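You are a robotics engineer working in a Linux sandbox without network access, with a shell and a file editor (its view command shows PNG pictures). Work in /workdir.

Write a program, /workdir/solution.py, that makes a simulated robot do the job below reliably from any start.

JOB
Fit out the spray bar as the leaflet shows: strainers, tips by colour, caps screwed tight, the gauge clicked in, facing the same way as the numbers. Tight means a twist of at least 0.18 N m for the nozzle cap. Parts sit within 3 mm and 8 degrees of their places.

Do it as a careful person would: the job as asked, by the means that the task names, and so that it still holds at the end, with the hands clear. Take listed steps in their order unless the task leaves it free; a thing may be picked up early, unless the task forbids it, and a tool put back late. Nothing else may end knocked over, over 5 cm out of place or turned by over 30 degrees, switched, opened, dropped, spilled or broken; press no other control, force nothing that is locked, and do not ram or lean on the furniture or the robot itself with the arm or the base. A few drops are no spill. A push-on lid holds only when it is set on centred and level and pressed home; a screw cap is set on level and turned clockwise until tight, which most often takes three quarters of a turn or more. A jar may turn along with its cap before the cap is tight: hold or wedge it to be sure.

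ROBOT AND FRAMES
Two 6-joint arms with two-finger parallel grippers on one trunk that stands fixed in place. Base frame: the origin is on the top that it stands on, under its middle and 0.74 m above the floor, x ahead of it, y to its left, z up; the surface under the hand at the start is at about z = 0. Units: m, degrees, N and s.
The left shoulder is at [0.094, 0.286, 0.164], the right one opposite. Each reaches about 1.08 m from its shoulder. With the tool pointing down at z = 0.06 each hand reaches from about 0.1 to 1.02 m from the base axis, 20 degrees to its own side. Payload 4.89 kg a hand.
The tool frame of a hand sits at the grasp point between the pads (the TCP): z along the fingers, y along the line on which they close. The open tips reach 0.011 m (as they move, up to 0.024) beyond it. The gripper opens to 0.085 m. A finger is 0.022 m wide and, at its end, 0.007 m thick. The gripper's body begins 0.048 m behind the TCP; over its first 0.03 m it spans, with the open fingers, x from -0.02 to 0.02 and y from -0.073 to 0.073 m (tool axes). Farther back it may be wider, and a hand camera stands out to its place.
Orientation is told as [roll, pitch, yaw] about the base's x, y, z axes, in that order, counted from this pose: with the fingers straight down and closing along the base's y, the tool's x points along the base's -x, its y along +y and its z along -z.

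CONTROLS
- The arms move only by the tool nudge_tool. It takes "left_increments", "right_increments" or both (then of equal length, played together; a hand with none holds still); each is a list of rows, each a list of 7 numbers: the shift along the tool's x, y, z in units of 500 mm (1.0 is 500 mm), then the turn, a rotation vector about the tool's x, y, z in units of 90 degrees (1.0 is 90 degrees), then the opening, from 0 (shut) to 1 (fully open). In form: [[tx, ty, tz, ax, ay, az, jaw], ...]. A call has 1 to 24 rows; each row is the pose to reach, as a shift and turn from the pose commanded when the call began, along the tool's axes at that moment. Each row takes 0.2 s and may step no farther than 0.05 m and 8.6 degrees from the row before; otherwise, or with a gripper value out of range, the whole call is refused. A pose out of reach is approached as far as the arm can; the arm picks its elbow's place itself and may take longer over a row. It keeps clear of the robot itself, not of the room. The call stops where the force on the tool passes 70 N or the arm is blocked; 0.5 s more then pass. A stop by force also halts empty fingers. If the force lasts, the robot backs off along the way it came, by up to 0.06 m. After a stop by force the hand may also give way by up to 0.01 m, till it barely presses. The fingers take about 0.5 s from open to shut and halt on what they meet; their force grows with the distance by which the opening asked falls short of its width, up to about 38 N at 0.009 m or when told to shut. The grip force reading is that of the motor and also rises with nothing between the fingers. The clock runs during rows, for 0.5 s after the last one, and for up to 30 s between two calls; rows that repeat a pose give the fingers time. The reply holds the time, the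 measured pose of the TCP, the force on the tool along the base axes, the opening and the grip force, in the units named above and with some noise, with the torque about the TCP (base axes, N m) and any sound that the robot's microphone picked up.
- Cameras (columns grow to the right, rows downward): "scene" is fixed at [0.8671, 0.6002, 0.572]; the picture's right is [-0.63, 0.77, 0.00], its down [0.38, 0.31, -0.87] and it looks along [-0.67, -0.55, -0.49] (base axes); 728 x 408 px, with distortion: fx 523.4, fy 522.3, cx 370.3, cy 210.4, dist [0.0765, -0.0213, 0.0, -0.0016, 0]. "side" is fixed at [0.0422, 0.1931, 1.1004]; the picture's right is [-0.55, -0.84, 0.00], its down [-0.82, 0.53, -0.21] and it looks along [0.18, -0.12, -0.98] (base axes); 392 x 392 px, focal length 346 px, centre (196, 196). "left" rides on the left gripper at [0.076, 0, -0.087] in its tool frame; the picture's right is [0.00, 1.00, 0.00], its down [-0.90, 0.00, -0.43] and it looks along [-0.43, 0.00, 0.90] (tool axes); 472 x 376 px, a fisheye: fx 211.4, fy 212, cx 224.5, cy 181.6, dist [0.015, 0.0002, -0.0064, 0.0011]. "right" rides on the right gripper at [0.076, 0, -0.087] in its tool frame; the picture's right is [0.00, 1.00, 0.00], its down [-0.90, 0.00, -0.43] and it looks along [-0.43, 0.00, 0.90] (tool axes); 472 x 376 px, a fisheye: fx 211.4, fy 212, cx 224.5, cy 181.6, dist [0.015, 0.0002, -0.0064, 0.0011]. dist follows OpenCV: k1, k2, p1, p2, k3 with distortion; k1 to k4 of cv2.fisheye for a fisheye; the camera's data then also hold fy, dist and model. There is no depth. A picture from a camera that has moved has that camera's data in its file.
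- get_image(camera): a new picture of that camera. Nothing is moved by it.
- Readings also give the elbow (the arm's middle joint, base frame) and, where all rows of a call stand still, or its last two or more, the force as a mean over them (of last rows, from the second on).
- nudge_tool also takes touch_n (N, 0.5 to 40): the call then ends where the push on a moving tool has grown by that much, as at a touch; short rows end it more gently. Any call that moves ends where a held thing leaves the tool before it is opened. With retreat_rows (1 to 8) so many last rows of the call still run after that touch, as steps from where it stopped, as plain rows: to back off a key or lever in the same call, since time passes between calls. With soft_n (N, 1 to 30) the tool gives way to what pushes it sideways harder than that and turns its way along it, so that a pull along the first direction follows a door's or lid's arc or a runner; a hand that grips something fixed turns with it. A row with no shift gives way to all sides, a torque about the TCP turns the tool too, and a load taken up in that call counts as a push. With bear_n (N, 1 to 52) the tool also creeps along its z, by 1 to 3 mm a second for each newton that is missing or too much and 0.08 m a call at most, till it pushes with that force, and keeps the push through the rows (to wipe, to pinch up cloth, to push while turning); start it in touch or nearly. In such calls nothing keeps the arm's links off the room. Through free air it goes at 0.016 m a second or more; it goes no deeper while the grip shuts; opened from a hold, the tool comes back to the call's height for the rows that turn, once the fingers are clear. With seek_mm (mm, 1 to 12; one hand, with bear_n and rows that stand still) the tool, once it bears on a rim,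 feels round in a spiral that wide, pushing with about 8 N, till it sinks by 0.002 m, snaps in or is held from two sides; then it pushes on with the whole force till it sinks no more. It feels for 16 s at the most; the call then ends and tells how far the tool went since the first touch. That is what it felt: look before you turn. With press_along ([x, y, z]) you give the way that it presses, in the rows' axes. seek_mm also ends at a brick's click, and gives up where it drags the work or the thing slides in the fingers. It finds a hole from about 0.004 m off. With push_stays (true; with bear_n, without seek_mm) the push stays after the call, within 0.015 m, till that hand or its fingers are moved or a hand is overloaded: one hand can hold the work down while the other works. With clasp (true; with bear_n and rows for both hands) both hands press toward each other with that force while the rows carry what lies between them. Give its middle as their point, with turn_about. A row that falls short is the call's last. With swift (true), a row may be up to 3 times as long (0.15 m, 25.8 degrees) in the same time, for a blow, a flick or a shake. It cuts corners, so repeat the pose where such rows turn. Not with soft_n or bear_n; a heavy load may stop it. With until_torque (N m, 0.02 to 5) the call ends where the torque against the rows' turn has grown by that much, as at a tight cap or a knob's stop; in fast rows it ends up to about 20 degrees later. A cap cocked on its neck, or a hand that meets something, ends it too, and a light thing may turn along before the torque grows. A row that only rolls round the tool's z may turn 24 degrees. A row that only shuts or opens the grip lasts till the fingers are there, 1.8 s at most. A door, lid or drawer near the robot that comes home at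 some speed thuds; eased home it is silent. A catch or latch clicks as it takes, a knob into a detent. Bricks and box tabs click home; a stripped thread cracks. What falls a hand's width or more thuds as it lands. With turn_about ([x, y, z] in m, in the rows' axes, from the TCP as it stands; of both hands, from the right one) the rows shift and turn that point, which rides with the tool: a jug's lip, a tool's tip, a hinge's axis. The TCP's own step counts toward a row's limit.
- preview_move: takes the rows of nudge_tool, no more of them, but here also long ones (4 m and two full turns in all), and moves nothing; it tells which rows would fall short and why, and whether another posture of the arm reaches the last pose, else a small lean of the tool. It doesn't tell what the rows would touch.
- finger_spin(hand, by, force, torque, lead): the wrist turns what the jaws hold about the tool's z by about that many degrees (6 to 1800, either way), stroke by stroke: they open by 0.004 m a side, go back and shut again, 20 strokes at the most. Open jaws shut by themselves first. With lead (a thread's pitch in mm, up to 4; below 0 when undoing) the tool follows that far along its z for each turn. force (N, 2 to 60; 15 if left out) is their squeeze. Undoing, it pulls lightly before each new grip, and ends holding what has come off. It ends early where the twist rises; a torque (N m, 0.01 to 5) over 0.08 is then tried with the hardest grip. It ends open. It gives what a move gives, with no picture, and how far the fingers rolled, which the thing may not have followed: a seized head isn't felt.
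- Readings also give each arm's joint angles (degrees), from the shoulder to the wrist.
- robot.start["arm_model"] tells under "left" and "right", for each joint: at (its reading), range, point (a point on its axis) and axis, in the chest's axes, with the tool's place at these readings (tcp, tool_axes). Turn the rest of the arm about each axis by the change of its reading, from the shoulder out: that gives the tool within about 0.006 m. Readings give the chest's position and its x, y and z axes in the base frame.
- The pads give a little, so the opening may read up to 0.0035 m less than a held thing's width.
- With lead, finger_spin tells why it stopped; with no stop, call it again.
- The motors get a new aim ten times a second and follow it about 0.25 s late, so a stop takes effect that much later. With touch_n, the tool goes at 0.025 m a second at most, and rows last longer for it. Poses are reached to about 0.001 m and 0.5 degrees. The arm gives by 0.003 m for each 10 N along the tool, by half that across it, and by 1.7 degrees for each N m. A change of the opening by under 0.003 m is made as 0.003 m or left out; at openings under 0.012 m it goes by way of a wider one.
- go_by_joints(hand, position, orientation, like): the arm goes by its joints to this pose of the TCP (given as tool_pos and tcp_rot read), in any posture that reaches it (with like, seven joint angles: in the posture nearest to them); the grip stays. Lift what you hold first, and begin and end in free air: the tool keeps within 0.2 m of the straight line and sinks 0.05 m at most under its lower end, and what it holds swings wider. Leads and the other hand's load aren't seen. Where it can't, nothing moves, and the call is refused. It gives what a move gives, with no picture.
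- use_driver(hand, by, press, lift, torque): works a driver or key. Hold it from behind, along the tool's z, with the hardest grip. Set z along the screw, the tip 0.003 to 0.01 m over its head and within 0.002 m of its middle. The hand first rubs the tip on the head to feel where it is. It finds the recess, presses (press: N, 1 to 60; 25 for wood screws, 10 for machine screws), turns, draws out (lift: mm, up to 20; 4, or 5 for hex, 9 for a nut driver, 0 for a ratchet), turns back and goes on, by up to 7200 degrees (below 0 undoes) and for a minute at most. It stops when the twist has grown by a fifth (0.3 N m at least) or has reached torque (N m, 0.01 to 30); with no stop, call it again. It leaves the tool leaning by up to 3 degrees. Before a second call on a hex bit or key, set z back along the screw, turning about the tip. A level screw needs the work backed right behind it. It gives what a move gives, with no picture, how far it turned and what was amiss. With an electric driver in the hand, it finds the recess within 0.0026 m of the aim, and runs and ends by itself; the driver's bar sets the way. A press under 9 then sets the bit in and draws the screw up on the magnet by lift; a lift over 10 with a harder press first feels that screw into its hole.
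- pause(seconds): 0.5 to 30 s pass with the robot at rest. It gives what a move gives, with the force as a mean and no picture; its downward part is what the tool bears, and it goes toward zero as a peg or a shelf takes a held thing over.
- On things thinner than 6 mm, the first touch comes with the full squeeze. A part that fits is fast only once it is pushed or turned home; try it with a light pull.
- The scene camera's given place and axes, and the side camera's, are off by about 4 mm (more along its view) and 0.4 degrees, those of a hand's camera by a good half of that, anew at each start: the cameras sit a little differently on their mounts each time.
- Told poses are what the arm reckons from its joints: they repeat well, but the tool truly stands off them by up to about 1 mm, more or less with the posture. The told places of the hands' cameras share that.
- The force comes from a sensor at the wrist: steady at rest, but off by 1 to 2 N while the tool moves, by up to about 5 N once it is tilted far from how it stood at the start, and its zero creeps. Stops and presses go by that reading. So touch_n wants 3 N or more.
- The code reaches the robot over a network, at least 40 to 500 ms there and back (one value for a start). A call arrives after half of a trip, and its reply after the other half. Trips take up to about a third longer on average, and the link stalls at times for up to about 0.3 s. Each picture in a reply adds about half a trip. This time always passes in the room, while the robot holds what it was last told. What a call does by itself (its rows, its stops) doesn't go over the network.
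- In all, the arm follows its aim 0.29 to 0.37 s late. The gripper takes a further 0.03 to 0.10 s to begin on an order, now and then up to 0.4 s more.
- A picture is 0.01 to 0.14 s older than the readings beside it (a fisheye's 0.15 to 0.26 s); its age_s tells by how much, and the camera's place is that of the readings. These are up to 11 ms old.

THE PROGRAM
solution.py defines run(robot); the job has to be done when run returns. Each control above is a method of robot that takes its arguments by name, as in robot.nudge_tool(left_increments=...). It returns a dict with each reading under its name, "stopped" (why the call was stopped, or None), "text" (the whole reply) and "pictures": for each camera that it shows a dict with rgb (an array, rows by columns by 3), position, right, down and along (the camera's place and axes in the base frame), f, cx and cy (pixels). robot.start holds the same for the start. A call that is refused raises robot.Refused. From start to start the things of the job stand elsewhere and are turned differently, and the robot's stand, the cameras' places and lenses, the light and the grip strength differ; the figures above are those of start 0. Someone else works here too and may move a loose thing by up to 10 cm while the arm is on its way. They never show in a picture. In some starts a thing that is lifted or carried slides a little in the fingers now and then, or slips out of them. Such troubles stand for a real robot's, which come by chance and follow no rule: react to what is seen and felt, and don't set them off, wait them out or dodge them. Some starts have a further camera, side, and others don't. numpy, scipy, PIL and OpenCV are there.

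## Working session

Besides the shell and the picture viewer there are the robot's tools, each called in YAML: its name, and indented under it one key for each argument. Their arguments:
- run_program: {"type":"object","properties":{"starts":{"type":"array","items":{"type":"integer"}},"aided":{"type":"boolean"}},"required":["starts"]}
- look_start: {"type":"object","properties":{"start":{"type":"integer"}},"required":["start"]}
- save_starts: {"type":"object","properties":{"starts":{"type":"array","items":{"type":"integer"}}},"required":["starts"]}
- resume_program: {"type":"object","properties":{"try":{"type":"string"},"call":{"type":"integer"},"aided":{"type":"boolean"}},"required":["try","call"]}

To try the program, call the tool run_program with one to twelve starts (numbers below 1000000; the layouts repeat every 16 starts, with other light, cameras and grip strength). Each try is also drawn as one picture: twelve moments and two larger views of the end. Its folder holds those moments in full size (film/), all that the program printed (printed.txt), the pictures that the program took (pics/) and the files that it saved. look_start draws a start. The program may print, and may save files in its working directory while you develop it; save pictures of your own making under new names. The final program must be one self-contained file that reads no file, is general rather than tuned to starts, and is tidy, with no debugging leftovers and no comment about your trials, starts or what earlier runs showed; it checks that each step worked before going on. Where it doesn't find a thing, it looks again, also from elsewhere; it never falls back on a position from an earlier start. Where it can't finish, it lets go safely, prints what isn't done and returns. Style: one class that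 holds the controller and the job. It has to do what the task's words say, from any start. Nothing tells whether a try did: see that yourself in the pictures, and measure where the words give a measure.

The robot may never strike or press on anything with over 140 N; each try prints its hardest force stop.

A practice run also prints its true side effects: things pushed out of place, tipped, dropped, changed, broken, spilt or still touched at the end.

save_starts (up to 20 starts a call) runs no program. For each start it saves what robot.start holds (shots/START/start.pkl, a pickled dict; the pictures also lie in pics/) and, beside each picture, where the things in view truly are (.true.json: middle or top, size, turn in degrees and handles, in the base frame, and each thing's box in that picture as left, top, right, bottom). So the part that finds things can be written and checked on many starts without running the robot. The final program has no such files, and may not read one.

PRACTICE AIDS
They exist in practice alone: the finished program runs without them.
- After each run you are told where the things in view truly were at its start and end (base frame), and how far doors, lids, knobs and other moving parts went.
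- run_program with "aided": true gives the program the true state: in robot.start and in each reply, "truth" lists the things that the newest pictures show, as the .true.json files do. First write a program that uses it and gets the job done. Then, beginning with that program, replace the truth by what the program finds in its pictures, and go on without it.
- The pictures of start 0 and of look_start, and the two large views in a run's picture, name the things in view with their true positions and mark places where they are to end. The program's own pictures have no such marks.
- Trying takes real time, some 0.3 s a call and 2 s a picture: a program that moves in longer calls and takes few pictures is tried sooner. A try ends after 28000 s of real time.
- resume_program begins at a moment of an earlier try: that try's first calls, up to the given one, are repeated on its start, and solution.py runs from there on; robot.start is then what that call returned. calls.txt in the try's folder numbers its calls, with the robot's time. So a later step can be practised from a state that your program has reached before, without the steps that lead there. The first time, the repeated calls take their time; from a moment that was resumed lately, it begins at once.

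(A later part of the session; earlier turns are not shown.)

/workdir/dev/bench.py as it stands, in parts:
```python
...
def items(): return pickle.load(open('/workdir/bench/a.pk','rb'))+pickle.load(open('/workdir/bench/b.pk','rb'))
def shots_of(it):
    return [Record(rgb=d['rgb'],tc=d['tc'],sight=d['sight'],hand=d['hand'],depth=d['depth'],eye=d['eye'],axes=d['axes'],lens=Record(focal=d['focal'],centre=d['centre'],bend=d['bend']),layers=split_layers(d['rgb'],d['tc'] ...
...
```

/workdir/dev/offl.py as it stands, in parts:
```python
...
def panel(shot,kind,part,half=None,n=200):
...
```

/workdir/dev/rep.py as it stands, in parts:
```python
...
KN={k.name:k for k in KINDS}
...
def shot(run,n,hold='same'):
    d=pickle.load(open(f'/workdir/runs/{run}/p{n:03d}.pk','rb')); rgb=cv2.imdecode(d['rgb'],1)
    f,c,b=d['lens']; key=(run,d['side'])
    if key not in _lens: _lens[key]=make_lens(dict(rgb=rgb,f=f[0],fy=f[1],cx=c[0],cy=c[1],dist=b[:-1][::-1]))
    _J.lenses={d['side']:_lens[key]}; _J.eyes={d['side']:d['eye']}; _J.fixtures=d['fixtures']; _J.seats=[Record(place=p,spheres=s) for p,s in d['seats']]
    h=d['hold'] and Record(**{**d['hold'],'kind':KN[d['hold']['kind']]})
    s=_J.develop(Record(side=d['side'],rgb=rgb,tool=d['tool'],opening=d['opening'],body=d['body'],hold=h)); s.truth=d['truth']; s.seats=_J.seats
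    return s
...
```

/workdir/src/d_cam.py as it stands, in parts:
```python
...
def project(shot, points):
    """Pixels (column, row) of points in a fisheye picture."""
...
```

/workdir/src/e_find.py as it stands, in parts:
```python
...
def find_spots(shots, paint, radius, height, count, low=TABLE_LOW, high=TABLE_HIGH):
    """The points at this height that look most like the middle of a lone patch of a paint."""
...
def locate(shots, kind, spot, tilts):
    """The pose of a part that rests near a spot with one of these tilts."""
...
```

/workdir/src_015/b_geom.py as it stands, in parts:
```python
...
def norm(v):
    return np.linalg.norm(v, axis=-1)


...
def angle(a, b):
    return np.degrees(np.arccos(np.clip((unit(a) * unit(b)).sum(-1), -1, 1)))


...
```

```bash
cd /workdir && for s in 71 73 76 77 78; do echo "--- $s"; awk '/== gauge/{f=1} f' runs/020_start$s/log.txt | grep -E "plan|held|socket \(.*m0|lowered|felt|fast|locate" | head -9 | cut -c1-150; done; cat src/e_find.py
```

```text
--- 71
 1180 c374   plan right c8.5(0.5 0.1 2.6) lean-80 w40 tilt 10>10 STAGE (405.0 -165.0 11.0) t90
 1187 c378   locate gauge (538.5 -324.9 11.0) t90 h-180 m0.97 TRUE-est (0.5 0.9 0.0) t90 y-90
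 1187 c378   plan right c8.3(0.3 0.1 2.6) lean-80 w40 tilt 10>10 STAGE (405.0 -165.0 11.0) t90
 1210 c385   lowered short -0.0 F [-1.0, -0.2, 0.8]
 1213 c387   plan right c5.0(1.6 2.2 1.2) lean-40 w40 tilt 50>48 
 1224 c392   locate gauge (403.8 -165.3 11.0) t90 h-90 m0.98 TRUE-est (0.2 0.3 0.0) t90 y-1
 1224 c392   plan right c5.0(1.7 2.2 1.2) lean-40 w40 tilt 50>48 
 1246 c401   held d (0.2 0.1 0.1) turn [ 0.1  0.2 -0.1] m0.94 tilt 0.2 TRUE-old(tool) (0.8 -0.1 1.9) t1 y-90
 1246 c401   upright socket (300.9 -271.7 74.3) m0.97 d (1.4 1.6 -0.2) 
--- 73
 1036 c324   plan right c5.7(2.2 1.6 2.0) lean-50 w40 tilt 40>50 
 1046 c329   locate gauge (328.5 -212.7 10.8) t90 h-62 m0.95 TRUE-est (-1.5 1.7 0.2) t90 y29
 1046 c329   plan right c10.2(6.3 1.8 2.2) lean-50 w40 tilt 40>52 
 1068 c338   held d (0.0 0.0 0.0) turn [0. 0. 0.] m0.00 tilt 0.2 TRUE-old(tool) (-1.7 -0.5 3.0) t0 y-90
 1068 c338   upright socket (249.0 -172.5 74.4) m0.97 d (1.8 -0.1 -0.1) 
 1075 c341   lowered short 16.9 F [0.0, -1.9, -3.0]
 1078 c342   felt went (2.8 -0.3 -14.3)
 1078 c342   fast True (2.6 -0.2 2.6)
--- 76
 1267 c423   plan right c5.0(2.0 1.0 2.0) lean-40 w40 tilt 50>40 
 1274 c427   locate gauge (433.4 -461.7 10.9) t90 h-106 m0.96 TRUE-est (0.6 2.7 0.1) t90 y-15
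 1274 c427   plan right c5.0(2.0 1.0 2.0) lean-40 w40 tilt 50>40 
 1294 c435   held d (0.0 0.0 0.0) turn [0. 0. 0.] m0.00 tilt 0.3 TRUE-old(tool) (-3.1 0.7 2.5) t1 y-90
 1294 c435   upright socket (298.5 -172.9 74.7) m0.94 d (0.5 0.4 0.2) 
 1301 c438   lowered short 15.2 F [-0.9, -2.8, -0.4]
 1304 c439   felt went (1.2 0.8 -12.9)
 1304 c439   fast True (1.7 0.5 2.3)
--- 77
 1045 c311   plan right c4.8(1.9 1.6 1.3) lean-50 w40 tilt 40>50 
 1053 c315   locate gauge (575.9 -242.1 10.8) t90 h-113 m0.97 TRUE-est (0.1 3.1 0.2) t90 y-23
 1053 c315   plan right c4.9(2.0 1.6 1.3) lean-50 w40 tilt 40>50 
 1075 c323   held d (0.0 0.0 0.0) turn [0. 0. 0.] m0.00 tilt 0.5 TRUE-old(tool) (-1.9 0.1 2.1) t1 y-90
 1075 c323   upright socket (298.5 -172.7 74.7) m0.97 d (0.1 1.6 0.2) 
 1082 c326   lowered short 16.2 F [-0.3, 1.3, -0.2]
 1085 c327   felt went (1.3 0.2 -14.4)
 1085 c327   fast True (1.4 0.2 1.8)
--- 78
 1096 c364   plan left c5.4(2.7 1.7 1.1) lean-40 w40 tilt 50>42 
 1111 c370   locate gauge (524.8 -264.4 11.0) t90 h-127 m0.99 TRUE-est (0.2 0.4 -0.0) t90 y-36
 1111 c370   plan left c5.5(2.7 1.7 1.1) lean-40 w40 tilt 50>42 
 1130 c378   held d (0.1 -0.0 0.0) turn [ 0.1  0.1 -0.1] m0.95 tilt 0.2 TRUE-old(tool) (1.6 -0.5 -0.1) t1 y-90
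 1130 c378   upright socket (300.3 -171.8 74.1) m0.97 d (1.9 1.1 -0.4) 
 1138 c381   lowered short 11.2 F [-2.7, -1.3, 0.1]
 1141 c382   felt went (0.8 0.0 -11.2)
 1141 c382   fast True (-0.3 -0.9 0.0)


# ---------------------------------------------------------------- finding things

def level_grid(low, high, cell, height):
    xs, ys = np.arange(low[0], high[0], cell), np.arange(low[1], high[1], cell)
    return np.stack(np.meshgrid(xs, ys, [height], indexing="ij"), -1)[:, :, 0]


def read_grid(grid, values, points):
    """Values of a map at the cells under these points."""
    cells = (points[..., :2] - grid[0, 0, :2]) / (grid[1, 0, 0] - grid[0, 0, 0])
    return map_coordinates(values, [cells[..., 0], cells[..., 1]], order=1, mode="nearest")


def top_views(shots, layer, grid, loose=True):
    """A layer of each picture as it falls on a level grid; NaN where that isn't seen."""
    return np.array([sample(shot, visible(shot, layer, shot.hand | (loose & np.isfinite(shot.depth))), grid)
                     for shot in shots])


def find_spots(shots, paint, radius, height, count, low=TABLE_LOW, high=TABLE_HIGH):
    """The points at this height that look most like the middle of a lone patch of a paint."""
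    cell = 0.003
    grid = level_grid(low, high, cell, height)
    total, weight = 0.0, 0.0
    for view in top_views(shots, paint, grid):
        known = np.isfinite(view).astype(float)
        (core, cover), (wide, _) = [
            (blurred[..., 0] / (blurred[..., 1] + 1e-6), blurred[..., 1])
            for blurred in (cv2.GaussianBlur(np.dstack([np.nan_to_num(view), known]), (0, 0), scale * radius / cell)
                            for scale in (0.5, 1.4))]
        total, weight = total + cover * (core - 1.2 * wide), weight + cover
    score = total / (weight + 0.5)
    peaks = (score == maximum_filter(score, 7)) & (score > 0.03)
    return grid[peaks][np.argsort(-score[peaks])[:count]]


def hover(part, tilt):
    """How far a part is above the table or, if it stands upright, above its tray."""
    foot = part.place[2] - stand_height(part.kind, part.axes)
    return min(foot, foot - (0 if tilt else part.kind.tray), key=abs)


def locate(shots, kind, spot, tilts):
    """The pose of a part that rests near a spot with one of these tilts."""
    sight = np.mean([unit(shot.eye - spot) / norm(shot.eye - spot) ** 2 for shot in shots], 0)
    patches = gather(shots, kind, spot, True, margin=0.024 if kind is GAUGE else 0.008, most=900)
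    fits = []
    for tilt in tilts:
        for guess in sorted(rest_guesses(kind, tilt, spot, sight), key=lambda guess: -agreement(patches, guess))[:6]:
            part = fit_pose(patches, guess, np.eye(3) * 0.01, free_turns(kind, guess.axes, 1.0))
            foot = hover(part, tilt)
            oddness = min(foot / 0.0015, 0) ** 2 + np.clip(foot / 0.004, 0, 3.5) ** 2 + (kind.round and tilt > 0)
            part.tilt, part.cost = tilt, (part.misfit + 20) * (1 + 0.04 * oddness)
            fits.append(part)
    best = min(fits, key=lambda fit: fit.cost)
    patches = gather(shots, kind, best.place, True, margin=0.004)
    part = fit_pose(patches, best, np.eye(3) * 0.003, free_turns(kind, best.axes, 2.0))
    if abs(angle(part.axes[:, 2], UP) - best.tilt) < 5:
        heading = part.axes[:, 2 if best.tilt % 180 else 0]
        axes = rest_axes(kind, best.tilt, np.degrees(np.arctan2(heading[1], heading[0])))
        guess = Record(kind=kind, place=part.place, axes=axes)
        if (foot := hover(guess, best.tilt)) < 0.0045:
            guess.place = part.place - sight * foot / sight[2]
            part = fit_pose(patches, guess, np.diag([0.003, 0.003, 0.0002]), free_turns(kind, axes, 0.0)[2:])
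    part.match = agreement(gather(shots, kind, part.place, True, margin=0.003 if kind is GAUGE else 0.012), part)
    return part


def brightness(shots, part, rings):
    """Log brightness at points of a part's face whose normal is its z, in the pictures that see that face."""
    facing = [shot for shot in shots if angle(shot.eye - part.place, part.axes[:, 2]) < 72]
    values = [sample(shot, visible(shot, "log", shot.hand), placed(rings, part)) for shot in facing]
    return [value for value in values if np.isfinite(value).all()]


def face_dial(shots, gauge):
    """Turn the gauge's pose so that its x leaves the dial, which is told from the back by its dark hub."""
    rings = np.array([CIRCLE * radius + UP * 11 for radius in (0.7, 1.5, 2.5, 3.5, 6, 8)]) * MM
    evidence = 0.0
    for side in (1, -1):
        face = Record(place=placed(UP * 0.015, gauge), axes=frame(gauge.axes[:, 0] * side))
        for values in brightness(shots, face, rings):
            evidence += side * (min(np.median(values[4:]) - values[:4].min(), 0.36) - 0.18)
    if evidence < 0:
        gauge.axes = gauge.axes @ turn(UP, 180)
    gauge.sure = evidence != 0


def find_clutter(shots, part, margin):
    """What lies round a part: the distances on a grid to the low things, and to the taller blue ones."""
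    shots = [Record(**{**vars(shot), "hand": shot.hand | silhouette(shot, part, margin)}) for shot in shots]
    maps = []
    on_cap_tray = part.kind is CAP and part.place[2] > 0.014
    for height in (0.009 if on_cap_tray else 0.013, 0.022):
        grid = level_grid(part.place - 0.11, part.place + 0.11, 0.002, height)
        if maps:
            taken = top_views(shots, "blue", grid)
        else:
            taken = 1 - top_views(shots, "bare", grid) * (1 - top_views(shots, "dark", grid))
        taken = binary_opening(np.fmin.reduce(taken) > 0.5, np.ones((3, 3)))
        taken[0, 0] = True
        maps.append((grid, distance_transform_edt(~taken) * 0.002 - 0.001))
    return maps


def clutter_gaps(clutter, spheres):
    return np.min([np.hypot(np.maximum(read_grid(grid, distances, spheres), 0), np.maximum(spheres[..., 2] - grid[0, 0, 2], 0))
                   for grid, distances in clutter], 0) - spheres[..., 3]


def find_held(shots, hold):
    """Where a held part truly sits in the tool frame. What shows in one picture alone is background."""
    shot = shots[0]
    layers = {paint: np.min([other.layers[paint] for other in shots], 0) for paint in hold.kind.paints}
    view = Record(lens=shot.lens, eye=(shot.eye - shot.tool.place) @ shot.tool.axes, axes=CAMERA_AXES,
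                  sight=shot.sight @ shot.tool.axes, hand=shot.fingers, layers=layers)
    patches = gather([view], hold.kind, hold.place, False, margin=0.008)
    for patch in patches:  # glare washes colours out, and the room behind a cap may be as dark as the cap
        patch.missing, patch.stray = (0.0, 1.0) if hold.kind is CAP else (1.0, 0.0)
    lengthwise = hold.axes[:, 2]
    ways = np.array([lengthwise * 0.004, np.cross(Y, lengthwise) * 0.0015, Y * 0.0003])
    turns = np.array([Y * 6, hold.axes[:, 0] * 4] if hold.kind is GAUGE else [Y * 3])
    firm, slid = [fit_pose(patches, hold, ways * share, turns * share, UP * hold.height, swell=1.0) for share in (0.15, 1)]
    return Record(**{**vars(hold), **vars(slid if slid.misfit < 0.7 * firm.misfit - 8 else firm)})


def find_upright(shots, kind, place, rise):
    """A part that stands upright on the bar near this place; rise is how unsure its height is."""
    guess = Record(kind=kind, place=place, axes=np.eye(3))
    for margin in (0.009, 0.004):
        patches = gather(shots, kind, guess.place, False, margin)
        guess.place = np.append(guess.place[:2], place[2])
        guess = fit_pose(patches, guess, np.diag([0.004, 0.004, rise]))
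    return guess


def find_leaflet(shots):
    """The leaflet, by the patch of table that it covers."""
    grid = level_grid(TABLE_LOW, TABLE_HIGH, 0.004, 0.0)
    bare = np.nan_to_num(np.fmax.reduce(top_views(shots, "bare", grid)), nan=0.5)
    edge = [((0, y, 0), X) for y in np.linspace(-0.2, 0.2, 21)]
    edge += [((x, -0.21 * side, 0), Y * side) for x in np.linspace(0.012, 0.08, 6) for side in (1, -1)]
    points, inward = np.array(edge).swapaxes(0, 1)

    def score(poses):
        poses = np.reshape(poses, (-1, 3))
        axes, places = turn(UP, poses[:, 2]).swapaxes(1, 2), (poses * [1, 1, 0])[:, None]
        return sum(sign * read_grid(grid, bare, places + (points + inward * depth) @ axes).mean(1)
                   for sign, depth in ((1, -0.006), (-0.5, 0.006), (-0.5, 0.06)))

    poses = np.array(list(product(np.arange(0.3, 0.66, 0.008), np.arange(-0.36, 0.36, 0.02), range(-45, 46, 3))))
    (x, y, yaw), match = climb(lambda pose: score(pose)[0], poses[score(poses).argmax()], (0.004, 0.01, 2))
    return Record(place=np.array([x, y, 0]), axes=turn(UP, yaw), match=match)


def find_bar(shots):
    """The bar, by its brass socket and the steel top with four necks that runs from it."""
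    top, beside = [np.array([(x * side, y, 0.057) for y in np.linspace(0.02, 0.29, 28) for side in (1, -1)])
                   for x in (0.013, 0.024)]
    rims, holes = [np.vstack([CIRCLE * radius + (0, y, NECK_TOP) for y in NECK_PLACES]) for radius in (0.0091, 0.005)]
    bars = []
    for spot in find_spots(shots, "brass", 0.011, NECK_TOP - 0.006, 4):
        guess = Record(kind=SOCKET, place=spot * [1, 1, 0] + UP * NECK_TOP, axes=np.eye(3))
        socket = fit_pose(gather(shots, SOCKET, guess.place, True), guess, np.diag([0.005, 0.005, 0.001]))
        place, yaws = socket.place * [1, 1, 0], np.arange(0, 360, 0.25)
        turns = turn(UP, yaws).swapaxes(1, 2)
        steel, necks = [np.mean([contrast(shot, visible(shot, layer, shot.hand), place + high @ turns, place + low @ turns, 3)
                                 for shot in shots], 0) for layer, high, low in (("steel", top, beside), ("log", rims, holes))]
        best = (steel + 2 * necks).argmax()
        bars.append(Record(place=place, axes=turns[best].T, match=steel[best] * socket.match))
    return max(bars, key=lambda bar: bar.match, default=Record(match=0.0))


def find_rim(shots, guess):
    """The middle of an empty neck's bright rim near guess, and how clearly it shows."""
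    logs = [(shot, visible(shot, "log", shot.hand)) for shot in shots]

    def score(places):
        places = places[..., None, :]
        return np.mean([contrast(shot, log, places + CIRCLE * 0.0091, places + CIRCLE * beside, 4)
                        for shot, log in logs for beside in (0.0068, 0.0068, 0.0111)], 0)

    places = guess + level_grid((-0.007, -0.007), (0.0071, 0.0071), 0.0007, 0.0).reshape(-1, 3)
    return climb(lambda place: score(place) - 0.01 * ((place[2] - guess[2]) / MM) ** 2,
                 places[score(places).argmax()], [0.0005] * 3)


def camera_offset(shots):
    """How far the camera stands off its assumed place, in the tool frame, going by the outline of the open pads."""
    tip, half = fingertip(shots[0].opening) - 0.0011, shots[0].opening / 2
    runs = [((0.0105, half + 0.0015, tip), (0.0105, half + 0.0055, tip), (0.7, 0, 0.7), 8),
            ((0.0085, half, tip), (-0.0095, half, tip), (0.3, -0.9, 0.3), 8),
            ((-0.0115, half, tip - 0.004), (-0.0115, half, tip - 0.03), (-0.2, -1, -0.2), 8),
            ((0.0105, half + 0.007, tip - 0.002), (0.0105, half + 0.007, tip - 0.007), (0.2, 1, 0.2), 6)]
    edge = np.vstack([np.linspace(a, b, count) * [1, side, 1] for a, b, _, count in runs for side in (1, -1)])
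    out = np.vstack([[unit(way) * [1, side, 1]] * count for _, _, way, count in runs for side in (1, -1)])
    lights = [(shot, np.exp(shot.layers["log"])) for shot in shots]

    def score(shifts, reach):
        outside, inside = [edge - shifts[..., None, :] + out * way for way in (reach, -reach)]
        return np.mean([contrast(shot, light, placed(outside, shot.tool), placed(inside, shot.tool), 1.5)
                        for shot, light in lights], 0)

    shifts = np.mgrid[-6:7, -6:7, -9:10].reshape(3, -1).T * 0.0015
    return climb(lambda shift: score(shift, 0.001), shifts[score(shifts, 0.0015).argmax()], [0.0005] * 3)[0]
```

```bash
cd /workdir && cat src/d_cam.py | sed -n 95,202p; cat dev/t41.py
```

```text
    """One of the picture's layers, with NaN where it is hidden."""
    return np.where(hidden, np.nan, shot.layers[layer])


def contrast(shot, layer, high, low, gain):
    """Mean evidence, from -1 to 1, that the layer is higher at the points high than at the points low."""
    step = gain * np.nan_to_num(sample(shot, layer, high) - sample(shot, layer, low))
    return np.mean(step / (1 + np.abs(step)), -1)


def climb(score, start, steps):
    """The parameters near start with the highest score, and that score; steps are their scales."""
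    steps = np.asarray(steps, float)
    simplex = np.vstack([np.zeros(len(steps)), np.eye(len(steps))])
    best = minimize(lambda u: -score(start + u * steps), simplex[0], method="Nelder-Mead",
                    options={"initial_simplex": simplex, "xatol": 0.02, "fatol": 1e-5})
    return start + best.x * steps, -best.fun


def coverage(patch, piece, swell):
    """How much (0 to 1) of each pixel of a patch a convex piece covers, when it is fattened by swell pixels."""
    corners = project(patch.shot, piece)
    a, b = unit(corners[-len(CIRCLE):].mean(0) - corners[:len(CIRCLE)].mean(0) + 1e-9)
    normals = CIRCLE[:, :2] @ [[a, b], [-b, a]]
    return 0.5 - 0.5 * np.tanh((patch.pixels @ normals.T - (corners @ normals.T).max(0)).max(1) - swell)


def gather(shots, kind, place, loose, margin=0.006, most=2000):
    """The pixels round a part in each picture, with what they show of its paints.

    A part that is held or mounted isn't hidden by the bar, and only its first paint can be trusted.
    """
    patches, paints = [], kind.paints[:None if loose else 1]
    for shot in shots:
        far = norm(place - shot.eye)
        shown = ~shot.hand & (shot.sight @ unit(place - shot.eye).astype(np.float32) > np.cos((kind.reach + margin) / far))
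        for paint in paints:
            limit = np.inf if paint in ("dark", "steel") else far  # these look like the fixtures and the robot
            clear = shown & (shot.depth >= limit) if loose else shown
            rows, columns = np.argwhere(clear)[::1 + clear.sum() // most].T
            if len(rows):
                patches.append(Record(shot=shot, paint=paint, pixels=np.stack([columns, rows], 1).astype(float),
                                      values=shot.layers[paint][rows, columns], missing=0.0, stray=0.0))
    return patches


def render(patches, part, swell=0.0):
    """What the patches would show of a part, and what they do show.

    Plain pieces may show the paint or not. Of the gauge's case only the top surely looks like steel.
    Each patch tells how much paint may be missing on the part, and how much may stray beside it.
    """
    pieces, model = [(paint, placed(piece, part)) for paint, piece in part.kind.pieces], []
    for patch in patches:
        must = may = 0.0
        for paint, piece in sorted(pieces, key=lambda item: -norm(item[1].mean(0) - patch.shot.eye)):
            cover = coverage(patch, piece, swell)
            if paint in (patch.paint, None):
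                may = np.maximum(may, cover)
            if paint == patch.paint == "steel":
                cover = coverage(patch, piece[piece[:, 2] > piece[:, 2].max() - 0.008], swell)
            must = np.maximum(must, cover) if paint == patch.paint else np.minimum(must, 1 - cover)
        model.append(np.clip(patch.values, must - patch.missing, may + patch.stray))
    return np.concatenate(model), np.concatenate([patch.values for patch in patches])


def agreement(patches, part):
    """How well (0 to 1) a part in this pose accounts for the paint in the patches."""
    model, seen = render(patches, part) if patches else np.zeros((2, 1))
    return 2 * model @ seen / (model @ model + seen @ seen + 8)


def fit_pose(patches, guess, shifts, turns=(), pivot=np.zeros(3), swell=0.2):
    """The pose near guess that explains the patches best, with its match (0 to 1) and its misfit.

    shifts and turns are the ways in which the part may differ from the guess, each as long as its
    standard deviation; the turns are about the pivot, a point of the part. swell is the number of
    pixels by which blur may have fattened the outline.
    """
    if sum(len(patch.pixels) for patch in patches) < 30:
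        return Record(kind=guess.kind, place=guess.place, axes=guess.axes, match=0.0, misfit=np.inf)
    shifts, turns = np.reshape(shifts, (-1, 3)), np.reshape(turns, (-1, 3))

    def pose(u):
        axes = turn_by(u[1 + len(shifts):] @ turns) @ guess.axes
        place = guess.place + u[1:1 + len(shifts)] @ shifts + (guess.axes - axes) @ pivot
        return Record(kind=guess.kind, place=place, axes=axes)

    def errors(u):
        return np.concatenate([np.subtract(*render(patches, pose(u), swell * u[0])), u])

    best = least_squares(errors, np.zeros(1 + len(shifts) + len(turns)), method="lm", xtol=1e-3, ftol=1e-3, max_nfev=150)
    part = pose(best.x)
    part.match, part.misfit = agreement(patches, part), 2 * best.cost
    return part


def rest_guesses(kind, tilt, spot, sight):
    """Poses at rest whose painted pieces have their middle on this line of sight."""
    for heading in range(0, 360 if tilt % 180 else 1 if kind.round else 180, 60 if kind.round else 30):
        axes = rest_axes(kind, tilt, heading)
        rise = stand_height(kind, axes) + kind.tray / 2 + axes[2] @ kind.middle - spot[2]
        yield Record(kind=kind, place=spot + sight * rise / sight[2] - axes @ kind.middle, axes=axes)


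def free_turns(kind, axes, tilt=3.0):
    """The turns of a part at rest: freely about the vertical, where that shows, and a little aslant."""
    return [X * tilt, Y * tilt] + ([] if kind.round and abs(axes[2, 2]) > 0.98 else [UP * 30])
exec(open('/workdir/dev/rep.py').read())
cases=[('015_start53',57,CAP,(201,-289,18),0),('015_start49',41,TIPS['green'],(345,273,18),0),('015_start62',79,GAUGE,(526,-264,11),90),('015_start50',83,GAUGE,(434,-273,11),90)]
rows=[]
for run,n,kind,p,tl in cases:
    S=[shot(run,n),shot(run,n+1)]; t=truth_of(S[0],kind,np.array(p)*MM)
    true=Record(kind=kind,place=np.array(t['centre']),axes=rest_axes(kind,tl,t['yaw']-90))
    spot=placed(kind.middle,true); f=locate(S,kind,spot,kind.rests)
    print(run,'fit',(f.place*1e3).round(1),'%.0f'%angle(f.axes[:,2],UP),'%.2f'%f.match,'true match %.2f'%agreement(gather(S,kind,true.place,True,margin=0.012),true))
    for tl in kind.rests:
        g=locate(S,kind,spot,(tl,)); print('   ',tl,(g.place*1e3).round(1),'%.0f m%.2f misfit %.1f'%(angle(g.axes[:,2],UP),g.match,g.misfit))
    rows.append(np.hstack([panel(s,kind,true,n=230) for s in S]+[panel(s,kind,f,n=230)[:,230:] for s in S]))
cv2.imwrite('v/a.png',np.vstack(rows))
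```

```bash
cd /workdir && cat > dev/t50.py <<'E'
# all candidate fits of locate: t50 RUN N KINDNAME x y
exec(open('/workdir/dev/rep.py').read())
run,n,kind=sys.argv[1],int(sys.argv[2]),KN[sys.argv[3]]
S=[shot(run,n),shot(run,n+1)]; spot=np.array([float(sys.argv[4]),float(sys.argv[5]),0.012])
rows=[]
for tl in kind.rests:
    p=locate(S,kind,spot,(tl,)); print(tl,(p.place*1e3).round(1),'t%.0f'%angle(p.axes[:,2],UP),'match %.2f misfit %.1f'%(p.match,p.misfit))
    rows.append(np.hstack([panel(s,kind,p,n=260) for s in S]))
p=locate(S,kind,spot,kind.rests); print('best',(p.place*1e3).round(1),'t%.0f'%angle(p.axes[:,2],UP),p.match)
cv2.imwrite('v/a.png',np.vstack(rows))
E
python3 dev/t50.py 020_start68 51 "yellow tip" 0.324 0.436
```

```text
0 [323.  436.9  12. ] t0 match 0.87 misfit 103.7
41 [321.8 436.   11.2] t41 match 0.83 misfit 136.6
108 [322.8 437.3   9.1] t108 match 0.90 misfit 83.4
best [322.8 437.3   9.1] t108 0.8988471569540936
```

View /workdir/v/a.png

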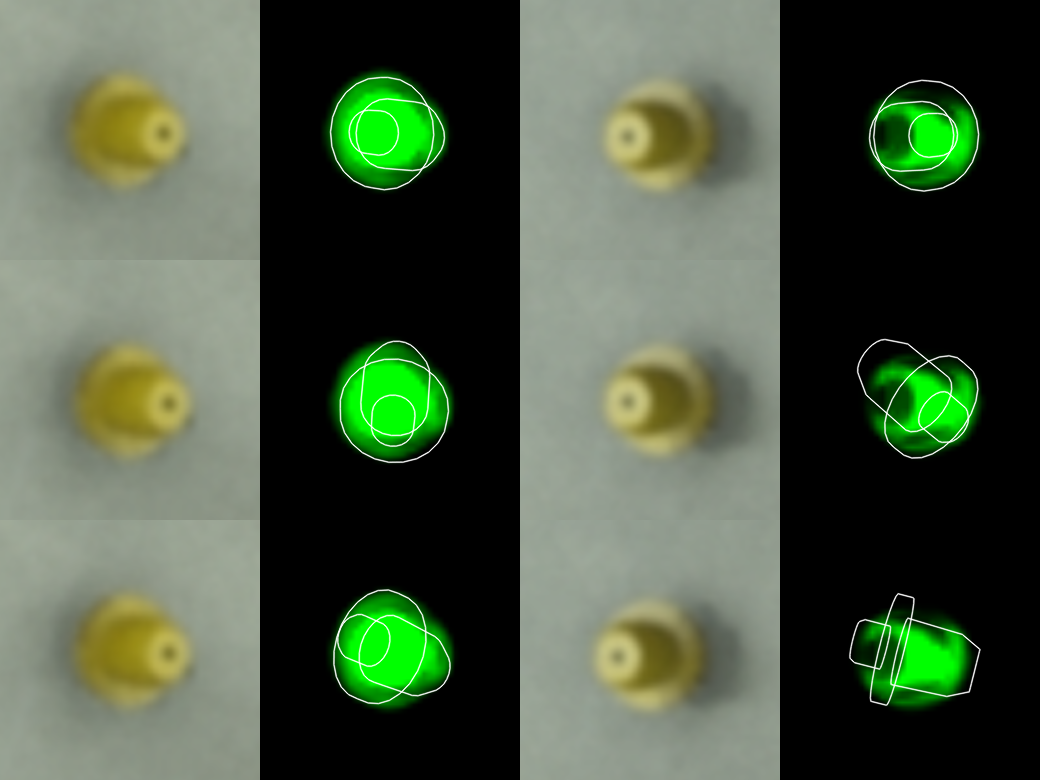

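```bash
cd /workdir && sed -n 1,94p src/d_cam.py; cat dev/t43.py; cat dev/bl.sh; ls bench | head
```

```text
# ---------------------------------------------------------------- pictures

def project(shot, points):
    """Pixels (column, row) of points in a fisheye picture."""
    local = (points - shot.eye) @ shot.axes
    radius = norm(local[..., :2]) + 1e-12
    theta = np.arctan2(radius, local[..., 2])
    bent = theta * np.polyval(shot.lens.bend, np.minimum(theta, 1.3) ** 2)
    return local[..., :2] * (bent / radius)[..., None] * shot.lens.focal + shot.lens.centre


def make_lens(picture):
    """A fisheye's figures, with the line of sight of each pixel in the camera's axes."""
    rows, columns = picture["rgb"].shape[:2]
    lens = Record(focal=np.array([picture["f"], picture["fy"]]), centre=np.array([picture["cx"], picture["cy"]]),
                  bend=[*picture["dist"][::-1], 1.0])
    flat = (np.moveaxis(np.mgrid[:rows, :columns][::-1], 0, -1) - lens.centre) / lens.focal
    bent = theta = norm(flat) + 1e-12
    for _ in range(5):
        theta = bent / np.polyval(lens.bend, np.minimum(theta, 1.3) ** 2)
    lens.sight = np.dstack([flat * (np.sin(theta) / bent)[..., None], np.cos(theta)])
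    lens.outside = bent > 1.09
    return lens


def solid_distance(shot, planes):
    """For each pixel, the distance to a convex body; infinite where its line of sight misses."""
    rate = shot.sight @ planes[:, :3].T.astype(np.float32)
    cut = -(planes[:, :3] @ shot.eye + planes[:, 3]).astype(np.float32) / np.where(rate == 0, 1e-9, rate)
    enter, leave = np.where(rate < 0, cut, 0).max(-1), np.where(rate >= 0, cut, np.inf).min(-1)
    return np.where(enter < leave, enter, np.inf)


def sphere_distance(shot, spheres):
    """For each pixel, about the distance to the nearest of these spheres; infinite where it sees none."""
    canvas = np.full(shot.sight.shape[:2], np.inf, np.float32)
    offsets = spheres[:, :3] - shot.eye
    for k in np.argsort(-norm(offsets)):
        far, radius = norm(offsets[k]), spheres[k, 3]
        if radius < 0.95 * far and angle(offsets[k], shot.axes[:, 2]) < 65 + np.degrees(np.arcsin(radius / far)):
            rim = CIRCLE * np.tan(np.arcsin(radius / far)) + UP
            corners = project(shot, shot.eye + rim @ frame(offsets[k]).T)
            cv2.fillPoly(canvas, [corners.round().astype(np.int32)], float(far))
    return canvas


def silhouette(shot, part, margin):
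    """The pixels that a part covers, with a margin round it."""
    canvas = np.zeros(shot.sight.shape[:2], np.uint8)
    for _, piece in part.kind.pieces:
        cv2.fillConvexPoly(canvas, cv2.convexHull(project(shot, placed(piece, part)).round().astype(np.int32)), 1)
    return distance_transform_edt(canvas == 0) <= margin / norm(part.place - shot.eye) * shot.lens.focal[0]


def ramp(value, none, full):
    return np.clip((value - none) / (full - none), 0, 1)


def sharpen(value, none, full):
    """0 where the value is under none and 1 where it is over full, with each edge half way up its step."""
    disc = cv2.getStructuringElement(cv2.MORPH_ELLIPSE, (5, 5))
    high, low = cv2.dilate(value, disc), cv2.erode(value, disc)
    foot = np.minimum(low, none)
    edged = ramp(high, none, full) * ramp((value - foot) / (np.maximum(high, full) - foot), 0.15, 0.85)
    return np.maximum(edged, ramp(low, none, full))


def split_layers(rgb, table_colour):
    """How surely (0 to 1) each pixel shows each paint or the bare table, and the log of its brightness."""
    r, g, b = np.moveaxis(cv2.GaussianBlur(rgb.astype(np.float32), (0, 0), 0.5) / table_colour, 2, 0)

    def lead(strong, weak):
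        return (strong - weak) / (strong + weak + 0.08)

    light, cool = (r + g + b) / 3, lead(b, r)
    warm, grey = np.maximum(lead(np.minimum(r, g), b), 0), ramp(np.abs(cool - 0.06), 0.26, 0.16)
    return {"blue": sharpen(np.maximum(np.minimum(cool, 2.5 * lead(b, g)), 0.08), 0.2, 0.32),
            "red": sharpen(np.maximum(lead(r, g) - warm, 0), 0.07, 0.16),
            "green": sharpen(np.maximum(np.minimum(lead(g, r), 2.5 * lead(g, b) + 0.1), 0), 0.07, 0.14),
            "yellow": sharpen(warm, 0.12, 0.24), "brass": sharpen(warm, 0.07, 0.15),
            "dark": sharpen(0.6 - light + 2.6 * np.clip(cool, 0, 0.11), 0.15, 0.28) * grey,
            "steel": sharpen(np.maximum(cool, 0.08 * ramp(rgb[..., 2] * 1.0, 220, 250)), 0.03, 0.06) * grey,
            "bare": ramp(np.abs(cool), 0.06, 0.02), "log": np.log(light + 0.06)}


def sample(shot, layer, points):
    """Values of a layer at points in space; NaN outside the picture."""
    pixels = project(shot, points)
    return map_coordinates(layer, [pixels[..., 1], pixels[..., 0]], order=1, cval=np.nan)


def visible(shot, layer, hidden):
exec(open('/workdir/dev/bench.py').read())
R={}
for it in items():
    kind=KN[it['kind']]; t=it['truth']
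    if (t['tilt']>3)!=(kind is GAUGE): continue
    P=pose_of(it)
    for k,s in enumerate(shots_of(it)):
        allm=mask(s,P,[p for _,p in kind.pieces]); dist=distance_transform_edt(~allm)
        ok=~s.hand&np.isinf(s.depth)
        for paint in kind.paints:
            ps=[p for n,p in kind.pieces if n==paint]
            if paint=='steel': w=placed(ps[0],P); ps=[ps[0][w[:,2]>w[:,2].max()-0.004]]
            if paint=='blue': ps=ps[:1]
            m=mask(s,P,ps)
            if paint=='brass': m&=~mask(s,P,[CASE])
            ins=(distance_transform_edt(m)>2.5)&ok; out=(dist>3)&(dist<14)&ok
            if ins.sum()<20 or out.sum()<20: continue
            L=s.layers[paint]; R.setdefault(paint,[]).append((1-L[ins].mean(),L[out].mean(),it['run'],it['n']+k,(s.rgb/s.tc)[ins&(L<0.5)],(s.rgb/s.tc)[out&(L>0.5)],s.rgb[ins&(L<0.5)],s.tc))
for p,v in R.items():
    a=np.array([x[:2] for x in v]); print(p,len(v),'miss pct 50/90/99/max',np.percentile(a[:,0],[50,90,99,100]).round(2),'stray',np.percentile(a[:,1],[50,90,99,100]).round(2))
    for x in sorted(v,key=lambda x:-x[0])[:5]:
        if x[0]>0.2: print('   miss %.2f'%x[0],x[2],x[3],np.median(x[4],0).round(2),np.median(x[6],0),x[7])
    for x in sorted(v,key=lambda x:-x[1])[:5]:
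        if x[1]>0.1: print('   stray %.2f'%x[1],x[2],x[3],np.median(x[5],0).round(2),x[7])
cd /workdir; export OMP_NUM_THREADS=1; dev/build.sh >/dev/null; (python dev/t44.py /tmp/$1 0 2 & python dev/t44.py /tmp/$1 1 2; wait); python dev/t45.py /tmp/$1
a.pk
b.pk
```

```bash
cd /workdir && cat dev/bench.py dev/t44.py dev/t45.py; cat > dev/t51.py <<'E'
exec(open('/workdir/dev/rep.py').read())
_sl=split_layers; TC=[0]
def split_layers(rgb,tc): TC[0]=tc; return _sl(rgb,tc)
s=shot('020_start68',52); print(TC[0])
c=project(s,np.array([.324,.436,.012])).round().astype(int)
r,g,b=np.moveaxis(cv2.GaussianBlur(s.rgb.astype(np.float32),(0,0),0.5)/TC[0],2,0)
w=(np.minimum(r,g)-b)/(np.minimum(r,g)+b+0.08)
np.set_printoptions(linewidth=250)
print((w[c[1]-18:c[1]+19:2,c[0]-22:c[0]+23:2]*100).round().astype(int))
print(s.rgb[c[1],c[0]-22:c[0]+23:4]); print(s.rgb[c[1]-18:c[1]+19:3,c[0]])
E
python3 dev/t51.py
```

```text
exec(open('/workdir/dev/rep.py').read())
def items(): return pickle.load(open('/workdir/bench/a.pk','rb'))+pickle.load(open('/workdir/bench/b.pk','rb'))
def shots_of(it):
    return [Record(rgb=d['rgb'],tc=d['tc'],sight=d['sight'],hand=d['hand'],depth=d['depth'],eye=d['eye'],axes=d['axes'],lens=Record(focal=d['focal'],centre=d['centre'],bend=d['bend']),layers=split_layers(d['rgb'],d['tc'])) for d in it['shots']]
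def pose_of(it):
    t=it['truth']; kind=KN[it['kind']]; tl=t['tilt'] if t['tilt']>3 else 0
    return Record(kind=kind,place=np.array(t['centre'],float),axes=rest_axes(kind,tl,t['yaw']-90))
def mask(s,part,pieces):
    c=np.zeros(s.sight.shape[:2],np.uint8)
    for p in pieces: cv2.fillConvexPoly(c,cv2.convexHull((project(s,placed(p,part))*16).round().astype(np.int32)),1,8,4)
    return c>0
# locate benchmark: t44 OUT part nparts [step]
exec(open('/workdir/dev/bench.py').read())
I=items(); k,n=int(sys.argv[2]),int(sys.argv[3]); out=[]
sel=[it for i,it in enumerate(I) if it['run'].startswith('015') or it['truth']['tilt']>3 or (it['kind'] in('cap','green tip') and i%3==0)]
for it in sel[k::n]:
    kind=KN[it['kind']]; S=shots_of(it); c=np.array(it['truth']['centre']); t0=time.time()
    rng=np.random.default_rng(it['n'])
    spots=find_spots(S,kind.paints[0],kind.radius,0.014,5,c-0.04,c+0.04)
    spot=min(spots,key=lambda s:norm(s-c)) if len(spots) else c
    f=locate(S,kind,spot,kind.rests)
    if 0.55<f.match<0.88: f=max(f,locate(S,kind,placed(kind.middle,f),kind.rests),key=lambda f:f.match)
    out.append((it['run'],it['n'],it['kind'],it['truth']['tilt'],angle(f.axes[:,2],UP),(c-f.place)*1e3,f.match,time.time()-t0))
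pickle.dump(out,open(sys.argv[1]+str(k),'wb'))
import pickle,sys,numpy as np
R=sum([pickle.load(open(sys.argv[1]+str(k),'rb')) for k in (0,1)],[])
for kind in ('strainer','red tip','yellow tip','green tip','cap','gauge'):
    r=[x for x in R if x[2]==kind]; e=np.array([np.linalg.norm(x[5]) for x in r]); m=np.array([x[6] for x in r])
    print('%-10s n%d err 50/90/max'%(kind,len(r)),np.percentile(e,[50,90,100]).round(1),'match min/10/50',np.percentile(m,[0,10,50]).round(2),'t %.1f'%np.mean([x[7] for x in r]))
for x in sorted(R,key=lambda x:x[:2]):
    if abs(x[3]-x[4])>8 or np.linalg.norm(x[5])>2.5 or x[6]<0.8: print('  ',x[0],x[1],x[2],'t%d est %.0f'%(x[3],x[4]),x[5].round(1),'m%.2f'%x[6])
[145. 155. 141.]
[[-1 -1 -1 -1  0  0  0 -1  0  0 -1  0 -1  0  0 -1  0  0  0  0  0  0 -1]
 [ 0 -1 -1 -1  0  0 -1  0  0 -1 -1 -1 -1  0 -1  0  0  0 -1  0  0  0  0]
 [-1 -1 -1 -1  0  0  0  0 -1  0  0  1  2  1  0  0 -1  0  0  0 -1 -1  0]
 [-1 -1 -1 -1 -1  0 -1 -1  0  1  4  6  7  7  5  2  0  0  0  0  0 -1  0]
 [-1 -1  0  0 -1 -1 -1  0  2  6  9 11 11 11 11  9  4  0  0  0  0  0 -1]
 [-1 -1 -1 -1  0 -1  0  3 10 19 22 23 20 16 15 14 10  3 -1  0  0  0  0]
 [-1 -1 -1 -1  0 -1  2 10 18 23 32 44 42 35 24 18 18  9  2  0  0  0  0]
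 [-1  0  0  0 -1  0  5 13 16 16 21 39 50 48 39 25 25 17  3  0  0  0  0]
 [-1 -1  0  0 -1  0  6 13 15 16 17 31 51 50 46 33 31 22  5  1  0  0  0]
 [ 0  0 -1 -1 -1  0  6 13 16 17 18 34 52 52 48 40 36 23  5  1  0  0  1]
 [-1 -1 -1 -1 -1  0  4 13 17 19 25 43 53 49 43 37 34 18  4  1  0  0  1]
 [ 0  0 -1  0 -1 -1  1  8 17 27 37 45 41 33 30 30 24  9  1  0  1  0  0]
 [ 0  0 -1  0 -1 -1  0  2  8 16 23 24 22 21 20 19 11  3  0  0  0  0  0]
 [-1  0  0 -1 -1 -1 -1  0  1  6 11 14 15 15 11  7  3  0  0  0  0  0  0]
 [-1  0 -1  0 -1 -1 -1 -1  0  1  3  5  6  5  3  1  0  0  0  1  0  0  0]
 [ 0 -1  0  0 -1 -1 -1 -1 -1 -1  0  0  0  0  0  0  0  0  0  0  0  0  0]
 [ 0  0  0  0 -1 -1 -1  0  0 -1 -1 -1 -1  0  0  0  0  0  0  0  0  0  0]
 [ 0  0  0  0  0 -1  0  0  0  0  0  0 -1  0  0  0  0  0 -1  0  0  0  0]
 [ 0  0  0  0 -1 -1 -1  0 -1  0  0 -1 -1  0 -1  0  0  0  0  0  0  0  0]]
[[150 160 147]
 [147 157 145]
 [145 156 143]
 [156 162 129]
 [178 176 115]
 [193 189 118]
 [105  97  24]
 [ 94  87  24]
 [112 104  41]
 [ 83  87  71]
 [ 94 101  91]
 [122 131 117]]
[[147 157 144]
 [144 154 140]
 [162 166 133]
 [152 148  99]
 [ 97  90  27]
 [124 118  49]
 [134 128  54]
 [116 109  30]
 [166 160  88]
 [166 168 124]
 [138 147 134]
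 [141 150 138]
 [144 154 142]]
```

```bash
cd /workdir && cat dev/t42.py; df -h /workdir | tail -1; du -sh bench runs
```

```text
# collect crops of close looks with truth: t42 OUT RUNS...
exec(open('/workdir/dev/rep.py').read())
import glob
out=[]
for run in sys.argv[2:]:
    seen=set()
    for n,l in events(run,'  locate'):
        if n in seen: continue
        seen.add(n); m=re.search(r'locate (.+?) \(([-\d. ]+)\)',l); kind=KN[m[1]]; est=np.array(m[2].split(),float)*MM
        S=[shot(run,n),shot(run,n+1)]; t=truth_of(S[1],kind,est) or truth_of(S[0],kind,est)
        if not t or norm(np.array(t['centre'])-est)>0.03: continue
        item=dict(run=run,n=n,kind=kind.name,truth=t,est=est,shots=[])
        for s in S:
            ground=s.eye[:2]-s.sight[...,:2]*(s.eye[2]/np.minimum(s.sight[...,2:],-MM))
            table=((ground>TABLE_LOW)&(ground<TABLE_HIGH)).all(-1)&~s.hand&np.isinf(s.depth)
            tc=np.median(s.rgb[table],0).astype(np.float32)
            u,v=project(s,np.array(t['centre'])).astype(int); r=int((kind.reach+0.035)/norm(est-s.eye)*230)
            x0,y0=max(u-r,0),max(v-r,0); sl=np.s_[y0:v+r,x0:u+r]
            item['shots'].append(dict(rgb=s.rgb[sl].copy(),tc=tc,sight=s.sight[sl].copy(),hand=s.hand[sl].copy(),depth=s.depth[sl].astype(np.float32),eye=s.eye,axes=s.axes,focal=s.lens.focal,centre=s.lens.centre-[x0,y0],bend=s.lens.bend))
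        out.append(item)
pickle.dump(out,open(sys.argv[1],'wb')); print(len(out))
/dev/vda        252G  6.3G   75G   8% /
373M	bench
3.8G	runs
```

```bash
cd /workdir && export OMP_NUM_THREADS=1 && cp -r src src_020 && dev/build.sh >/dev/null && (python3 dev/t42.py bench/c.pk 020_start{64,65,66,67,68,69} & python3 dev/t42.py bench/d.pk 020_start{71,73,74,76,77,78}; wait) && sed -i "s#^def items().*#def items(): return sum((pickle.load(open(f,'rb')) for f in sorted(__import__('glob').glob('/workdir/bench/*.pk'))),[])#" dev/bench.py && python3 dev/t43.py && cat > dev/t52.py <<'E'
# per-paint benchmark with other thresholds: t52 KIND paint none full
exec(open('/workdir/dev/bench.py').read())
src=open('/workdir/src/d_cam.py').read()
import re
name,paint=sys.argv[1],sys.argv[2]
for lo,hi in zip(sys.argv[3::2],sys.argv[4::2]):
    exec(re.sub(r'("%s": sharpen\(.*?), [\d.]+, [\d.]+\)(,| \*)'%paint,r'\1, %s, %s)\2'%(lo,hi),src,count=1))
    R=[]
    for it in items():
        if it['kind']!=name: continue
        kind=KN[name]; S=shots_of(it); c=np.array(it['truth']['centre'])
        spots=find_spots(S,kind.paints[0],kind.radius,0.014,5,c-0.04,c+0.04)
        f=locate(S,kind,min(spots,key=lambda s:norm(s-c)) if len(spots) else c,kind.rests)
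        R.append((norm(c-f.place)*1e3,f.match))
        if abs(it['truth']['tilt']-angle(f.axes[:,2],UP))>8 or R[-1][0]>2.5 or f.match<0.85: print('   ',it['run'],it['n'],it['truth']['tilt'],'%.0f'%angle(f.axes[:,2],UP),np.round(R[-1],2))
    R=np.array(R); print(lo,hi,len(R),np.percentile(R[:,0],[50,90,100]).round(2),np.percentile(R[:,1],[0,10,50]).round(2),flush=True)
E
(python3 dev/t52.py "yellow tip" yellow 0.12 0.24 > /tmp/y1 & python3 dev/t52.py "yellow tip" yellow 0.07 0.15 > /tmp/y2; wait; cat /tmp/y1 /tmp/y2)
```

```text
101
107
blue 401 miss pct 50/90/99/max [0.01 0.13 0.15 0.19] stray [0.   0.   0.01 0.09]
red 170 miss pct 50/90/99/max [0.02 0.03 0.07 0.08] stray [0. 0. 0. 0.]
yellow 90 miss pct 50/90/99/max [0.08 0.16 0.42 0.42] stray [0. 0. 0. 0.]
   miss 0.42 020_start68 63 [1.13 1.04 0.72] [172. 169. 107.] [152. 163. 148.]
   miss 0.42 020_start68 55 [1.1  1.01 0.7 ] [160. 158. 100.] [146. 156. 142.]
   miss 0.40 020_start68 67 [1.1  1.02 0.72] [171. 170. 108.] [155. 166. 151.]
   miss 0.40 020_start68 59 [1.13 1.04 0.74] [166.  163.5 106. ] [147. 157. 143.]
   miss 0.39 020_start68 52 [1.17 1.08 0.74] [169. 167. 104.] [145. 155. 141.]
green 101 miss pct 50/90/99/max [0.02 0.06 0.31 0.33] stray [0.   0.   0.01 0.02]
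   miss 0.33 014_start34 68 [0.72 0.77 0.76] [ 97. 112. 102.] [135. 145. 135.]
   miss 0.31 014_start34 86 [0.72 0.78 0.76] [ 96. 113. 102.] [134. 144. 134.]
dark 438 miss pct 50/90/99/max [0.   0.02 0.32 0.82] stray [0.   0.02 0.14 0.24]
   miss 0.82 013_start22 117 [0.84 0.8  0.74] [46. 51. 56.] [55. 64. 76.]
   miss 0.35 015_start53 66 [0.59 0.63 0.78] [73. 81. 89.] [124. 128. 114.]
   miss 0.33 015_start53 89 [0.59 0.64 0.78] [79. 88. 96.] [133. 138. 123.]
   miss 0.33 015_start53 93 [0.59 0.64 0.78] [78. 88. 95.] [133. 137. 122.]
   miss 0.33 015_start53 62 [0.59 0.64 0.78] [74. 82. 90.] [125. 129. 115.]
   stray 0.24 014_start44 98 [0.19 0.22 0.28] [165. 178. 169.]
   stray 0.16 015_start51 72 [0.34 0.34 0.34] [144. 157. 149.]
   stray 0.15 020_start67 64 [0.33 0.33 0.34] [133. 141. 128.]
   stray 0.14 015_start49 55 [0.4  0.42 0.48] [156. 160. 149.]
   stray 0.14 020_start65 72 [0.4  0.43 0.48] [153. 151. 134.]
brass 75 miss pct 50/90/99/max [0.02 0.15 1.   1.  ] stray [0. 0. 0. 0.]
   miss 1.00 015_start54 79 [1.49 1.54 1.68] [221. 231. 225.] [148. 150. 134.]
   miss 1.00 015_start54 80 [1.43 1.5  1.69] [185. 193. 189.] [129. 129. 112.]
   miss 0.38 015_start50 83 [0.9  0.81 0.62] [131. 121.  88.] [145. 149. 142.]
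   miss 0.27 015_start50 87 [0.94 0.84 0.66] [117. 109.  81.] [125. 129. 123.]
   miss 0.21 020_start64 81 [1.41 1.32 1.04] [231. 225. 163.] [164. 170. 156.]
steel 78 miss pct 50/90/99/max [0.03 0.08 0.91 0.92] stray [0.   0.   0.12 0.14]
   miss 0.92 015_start54 79 [1.01 0.98 0.9 ] [149. 147. 121.] [148. 150. 134.]
   miss 0.90 015_start54 80 [1.02 1.01 0.82] [132. 130.  92.] [129. 129. 112.]
   miss 0.77 013_start27 93 [1.46 1.43 1.57] [223. 223. 224.] [153. 156. 143.]
   stray 0.14 015_start54 79 [1.34 1.38 1.51] [148. 150. 134.]
   stray 0.11 015_start54 80 [1.44 1.5  1.69] [129. 129. 112.]
    014_start38 59 40 108 [2.82 0.93]
    020_start68 51 0 108 [3.39 0.9 ]
    020_start68 55 0 108 [3.28 0.89]
    020_start68 59 0 108 [3.32 0.9 ]
    020_start68 63 0 108 [3.37 0.89]
    020_start68 67 0 108 [3.35 0.9 ]
0.12 0.24 94 [0.79 1.77 3.39] [0.89 0.93 0.96]
0.07 0.15 94 [0.77 1.53 2.5 ] [0.94 0.95 0.97]
```

```bash
cd /workdir && export OMP_NUM_THREADS=1; (python3 dev/t52.py "yellow tip" yellow 0.05 0.12 > /tmp/y1 & python3 dev/t52.py "green tip" green 0.07 0.14 0.05 0.11 > /tmp/y2; wait; cat /tmp/y1 /tmp/y2)
```

```text
    014_start38 59 40 41 [2.5  0.94]
0.05 0.12 94 [0.76 1.56 2.5 ] [0.94 0.96 0.97]
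    014_start34 67 0 41 [2.63 0.89]
    013_start27 57 41 0 [2.69 0.94]
0.07 0.14 116 [0.72 1.27 2.69] [0.89 0.94 0.96]
    013_start27 57 41 0 [2.7  0.94]
0.05 0.11 116 [0.73 1.26 2.7 ] [0.88 0.94 0.96]
```

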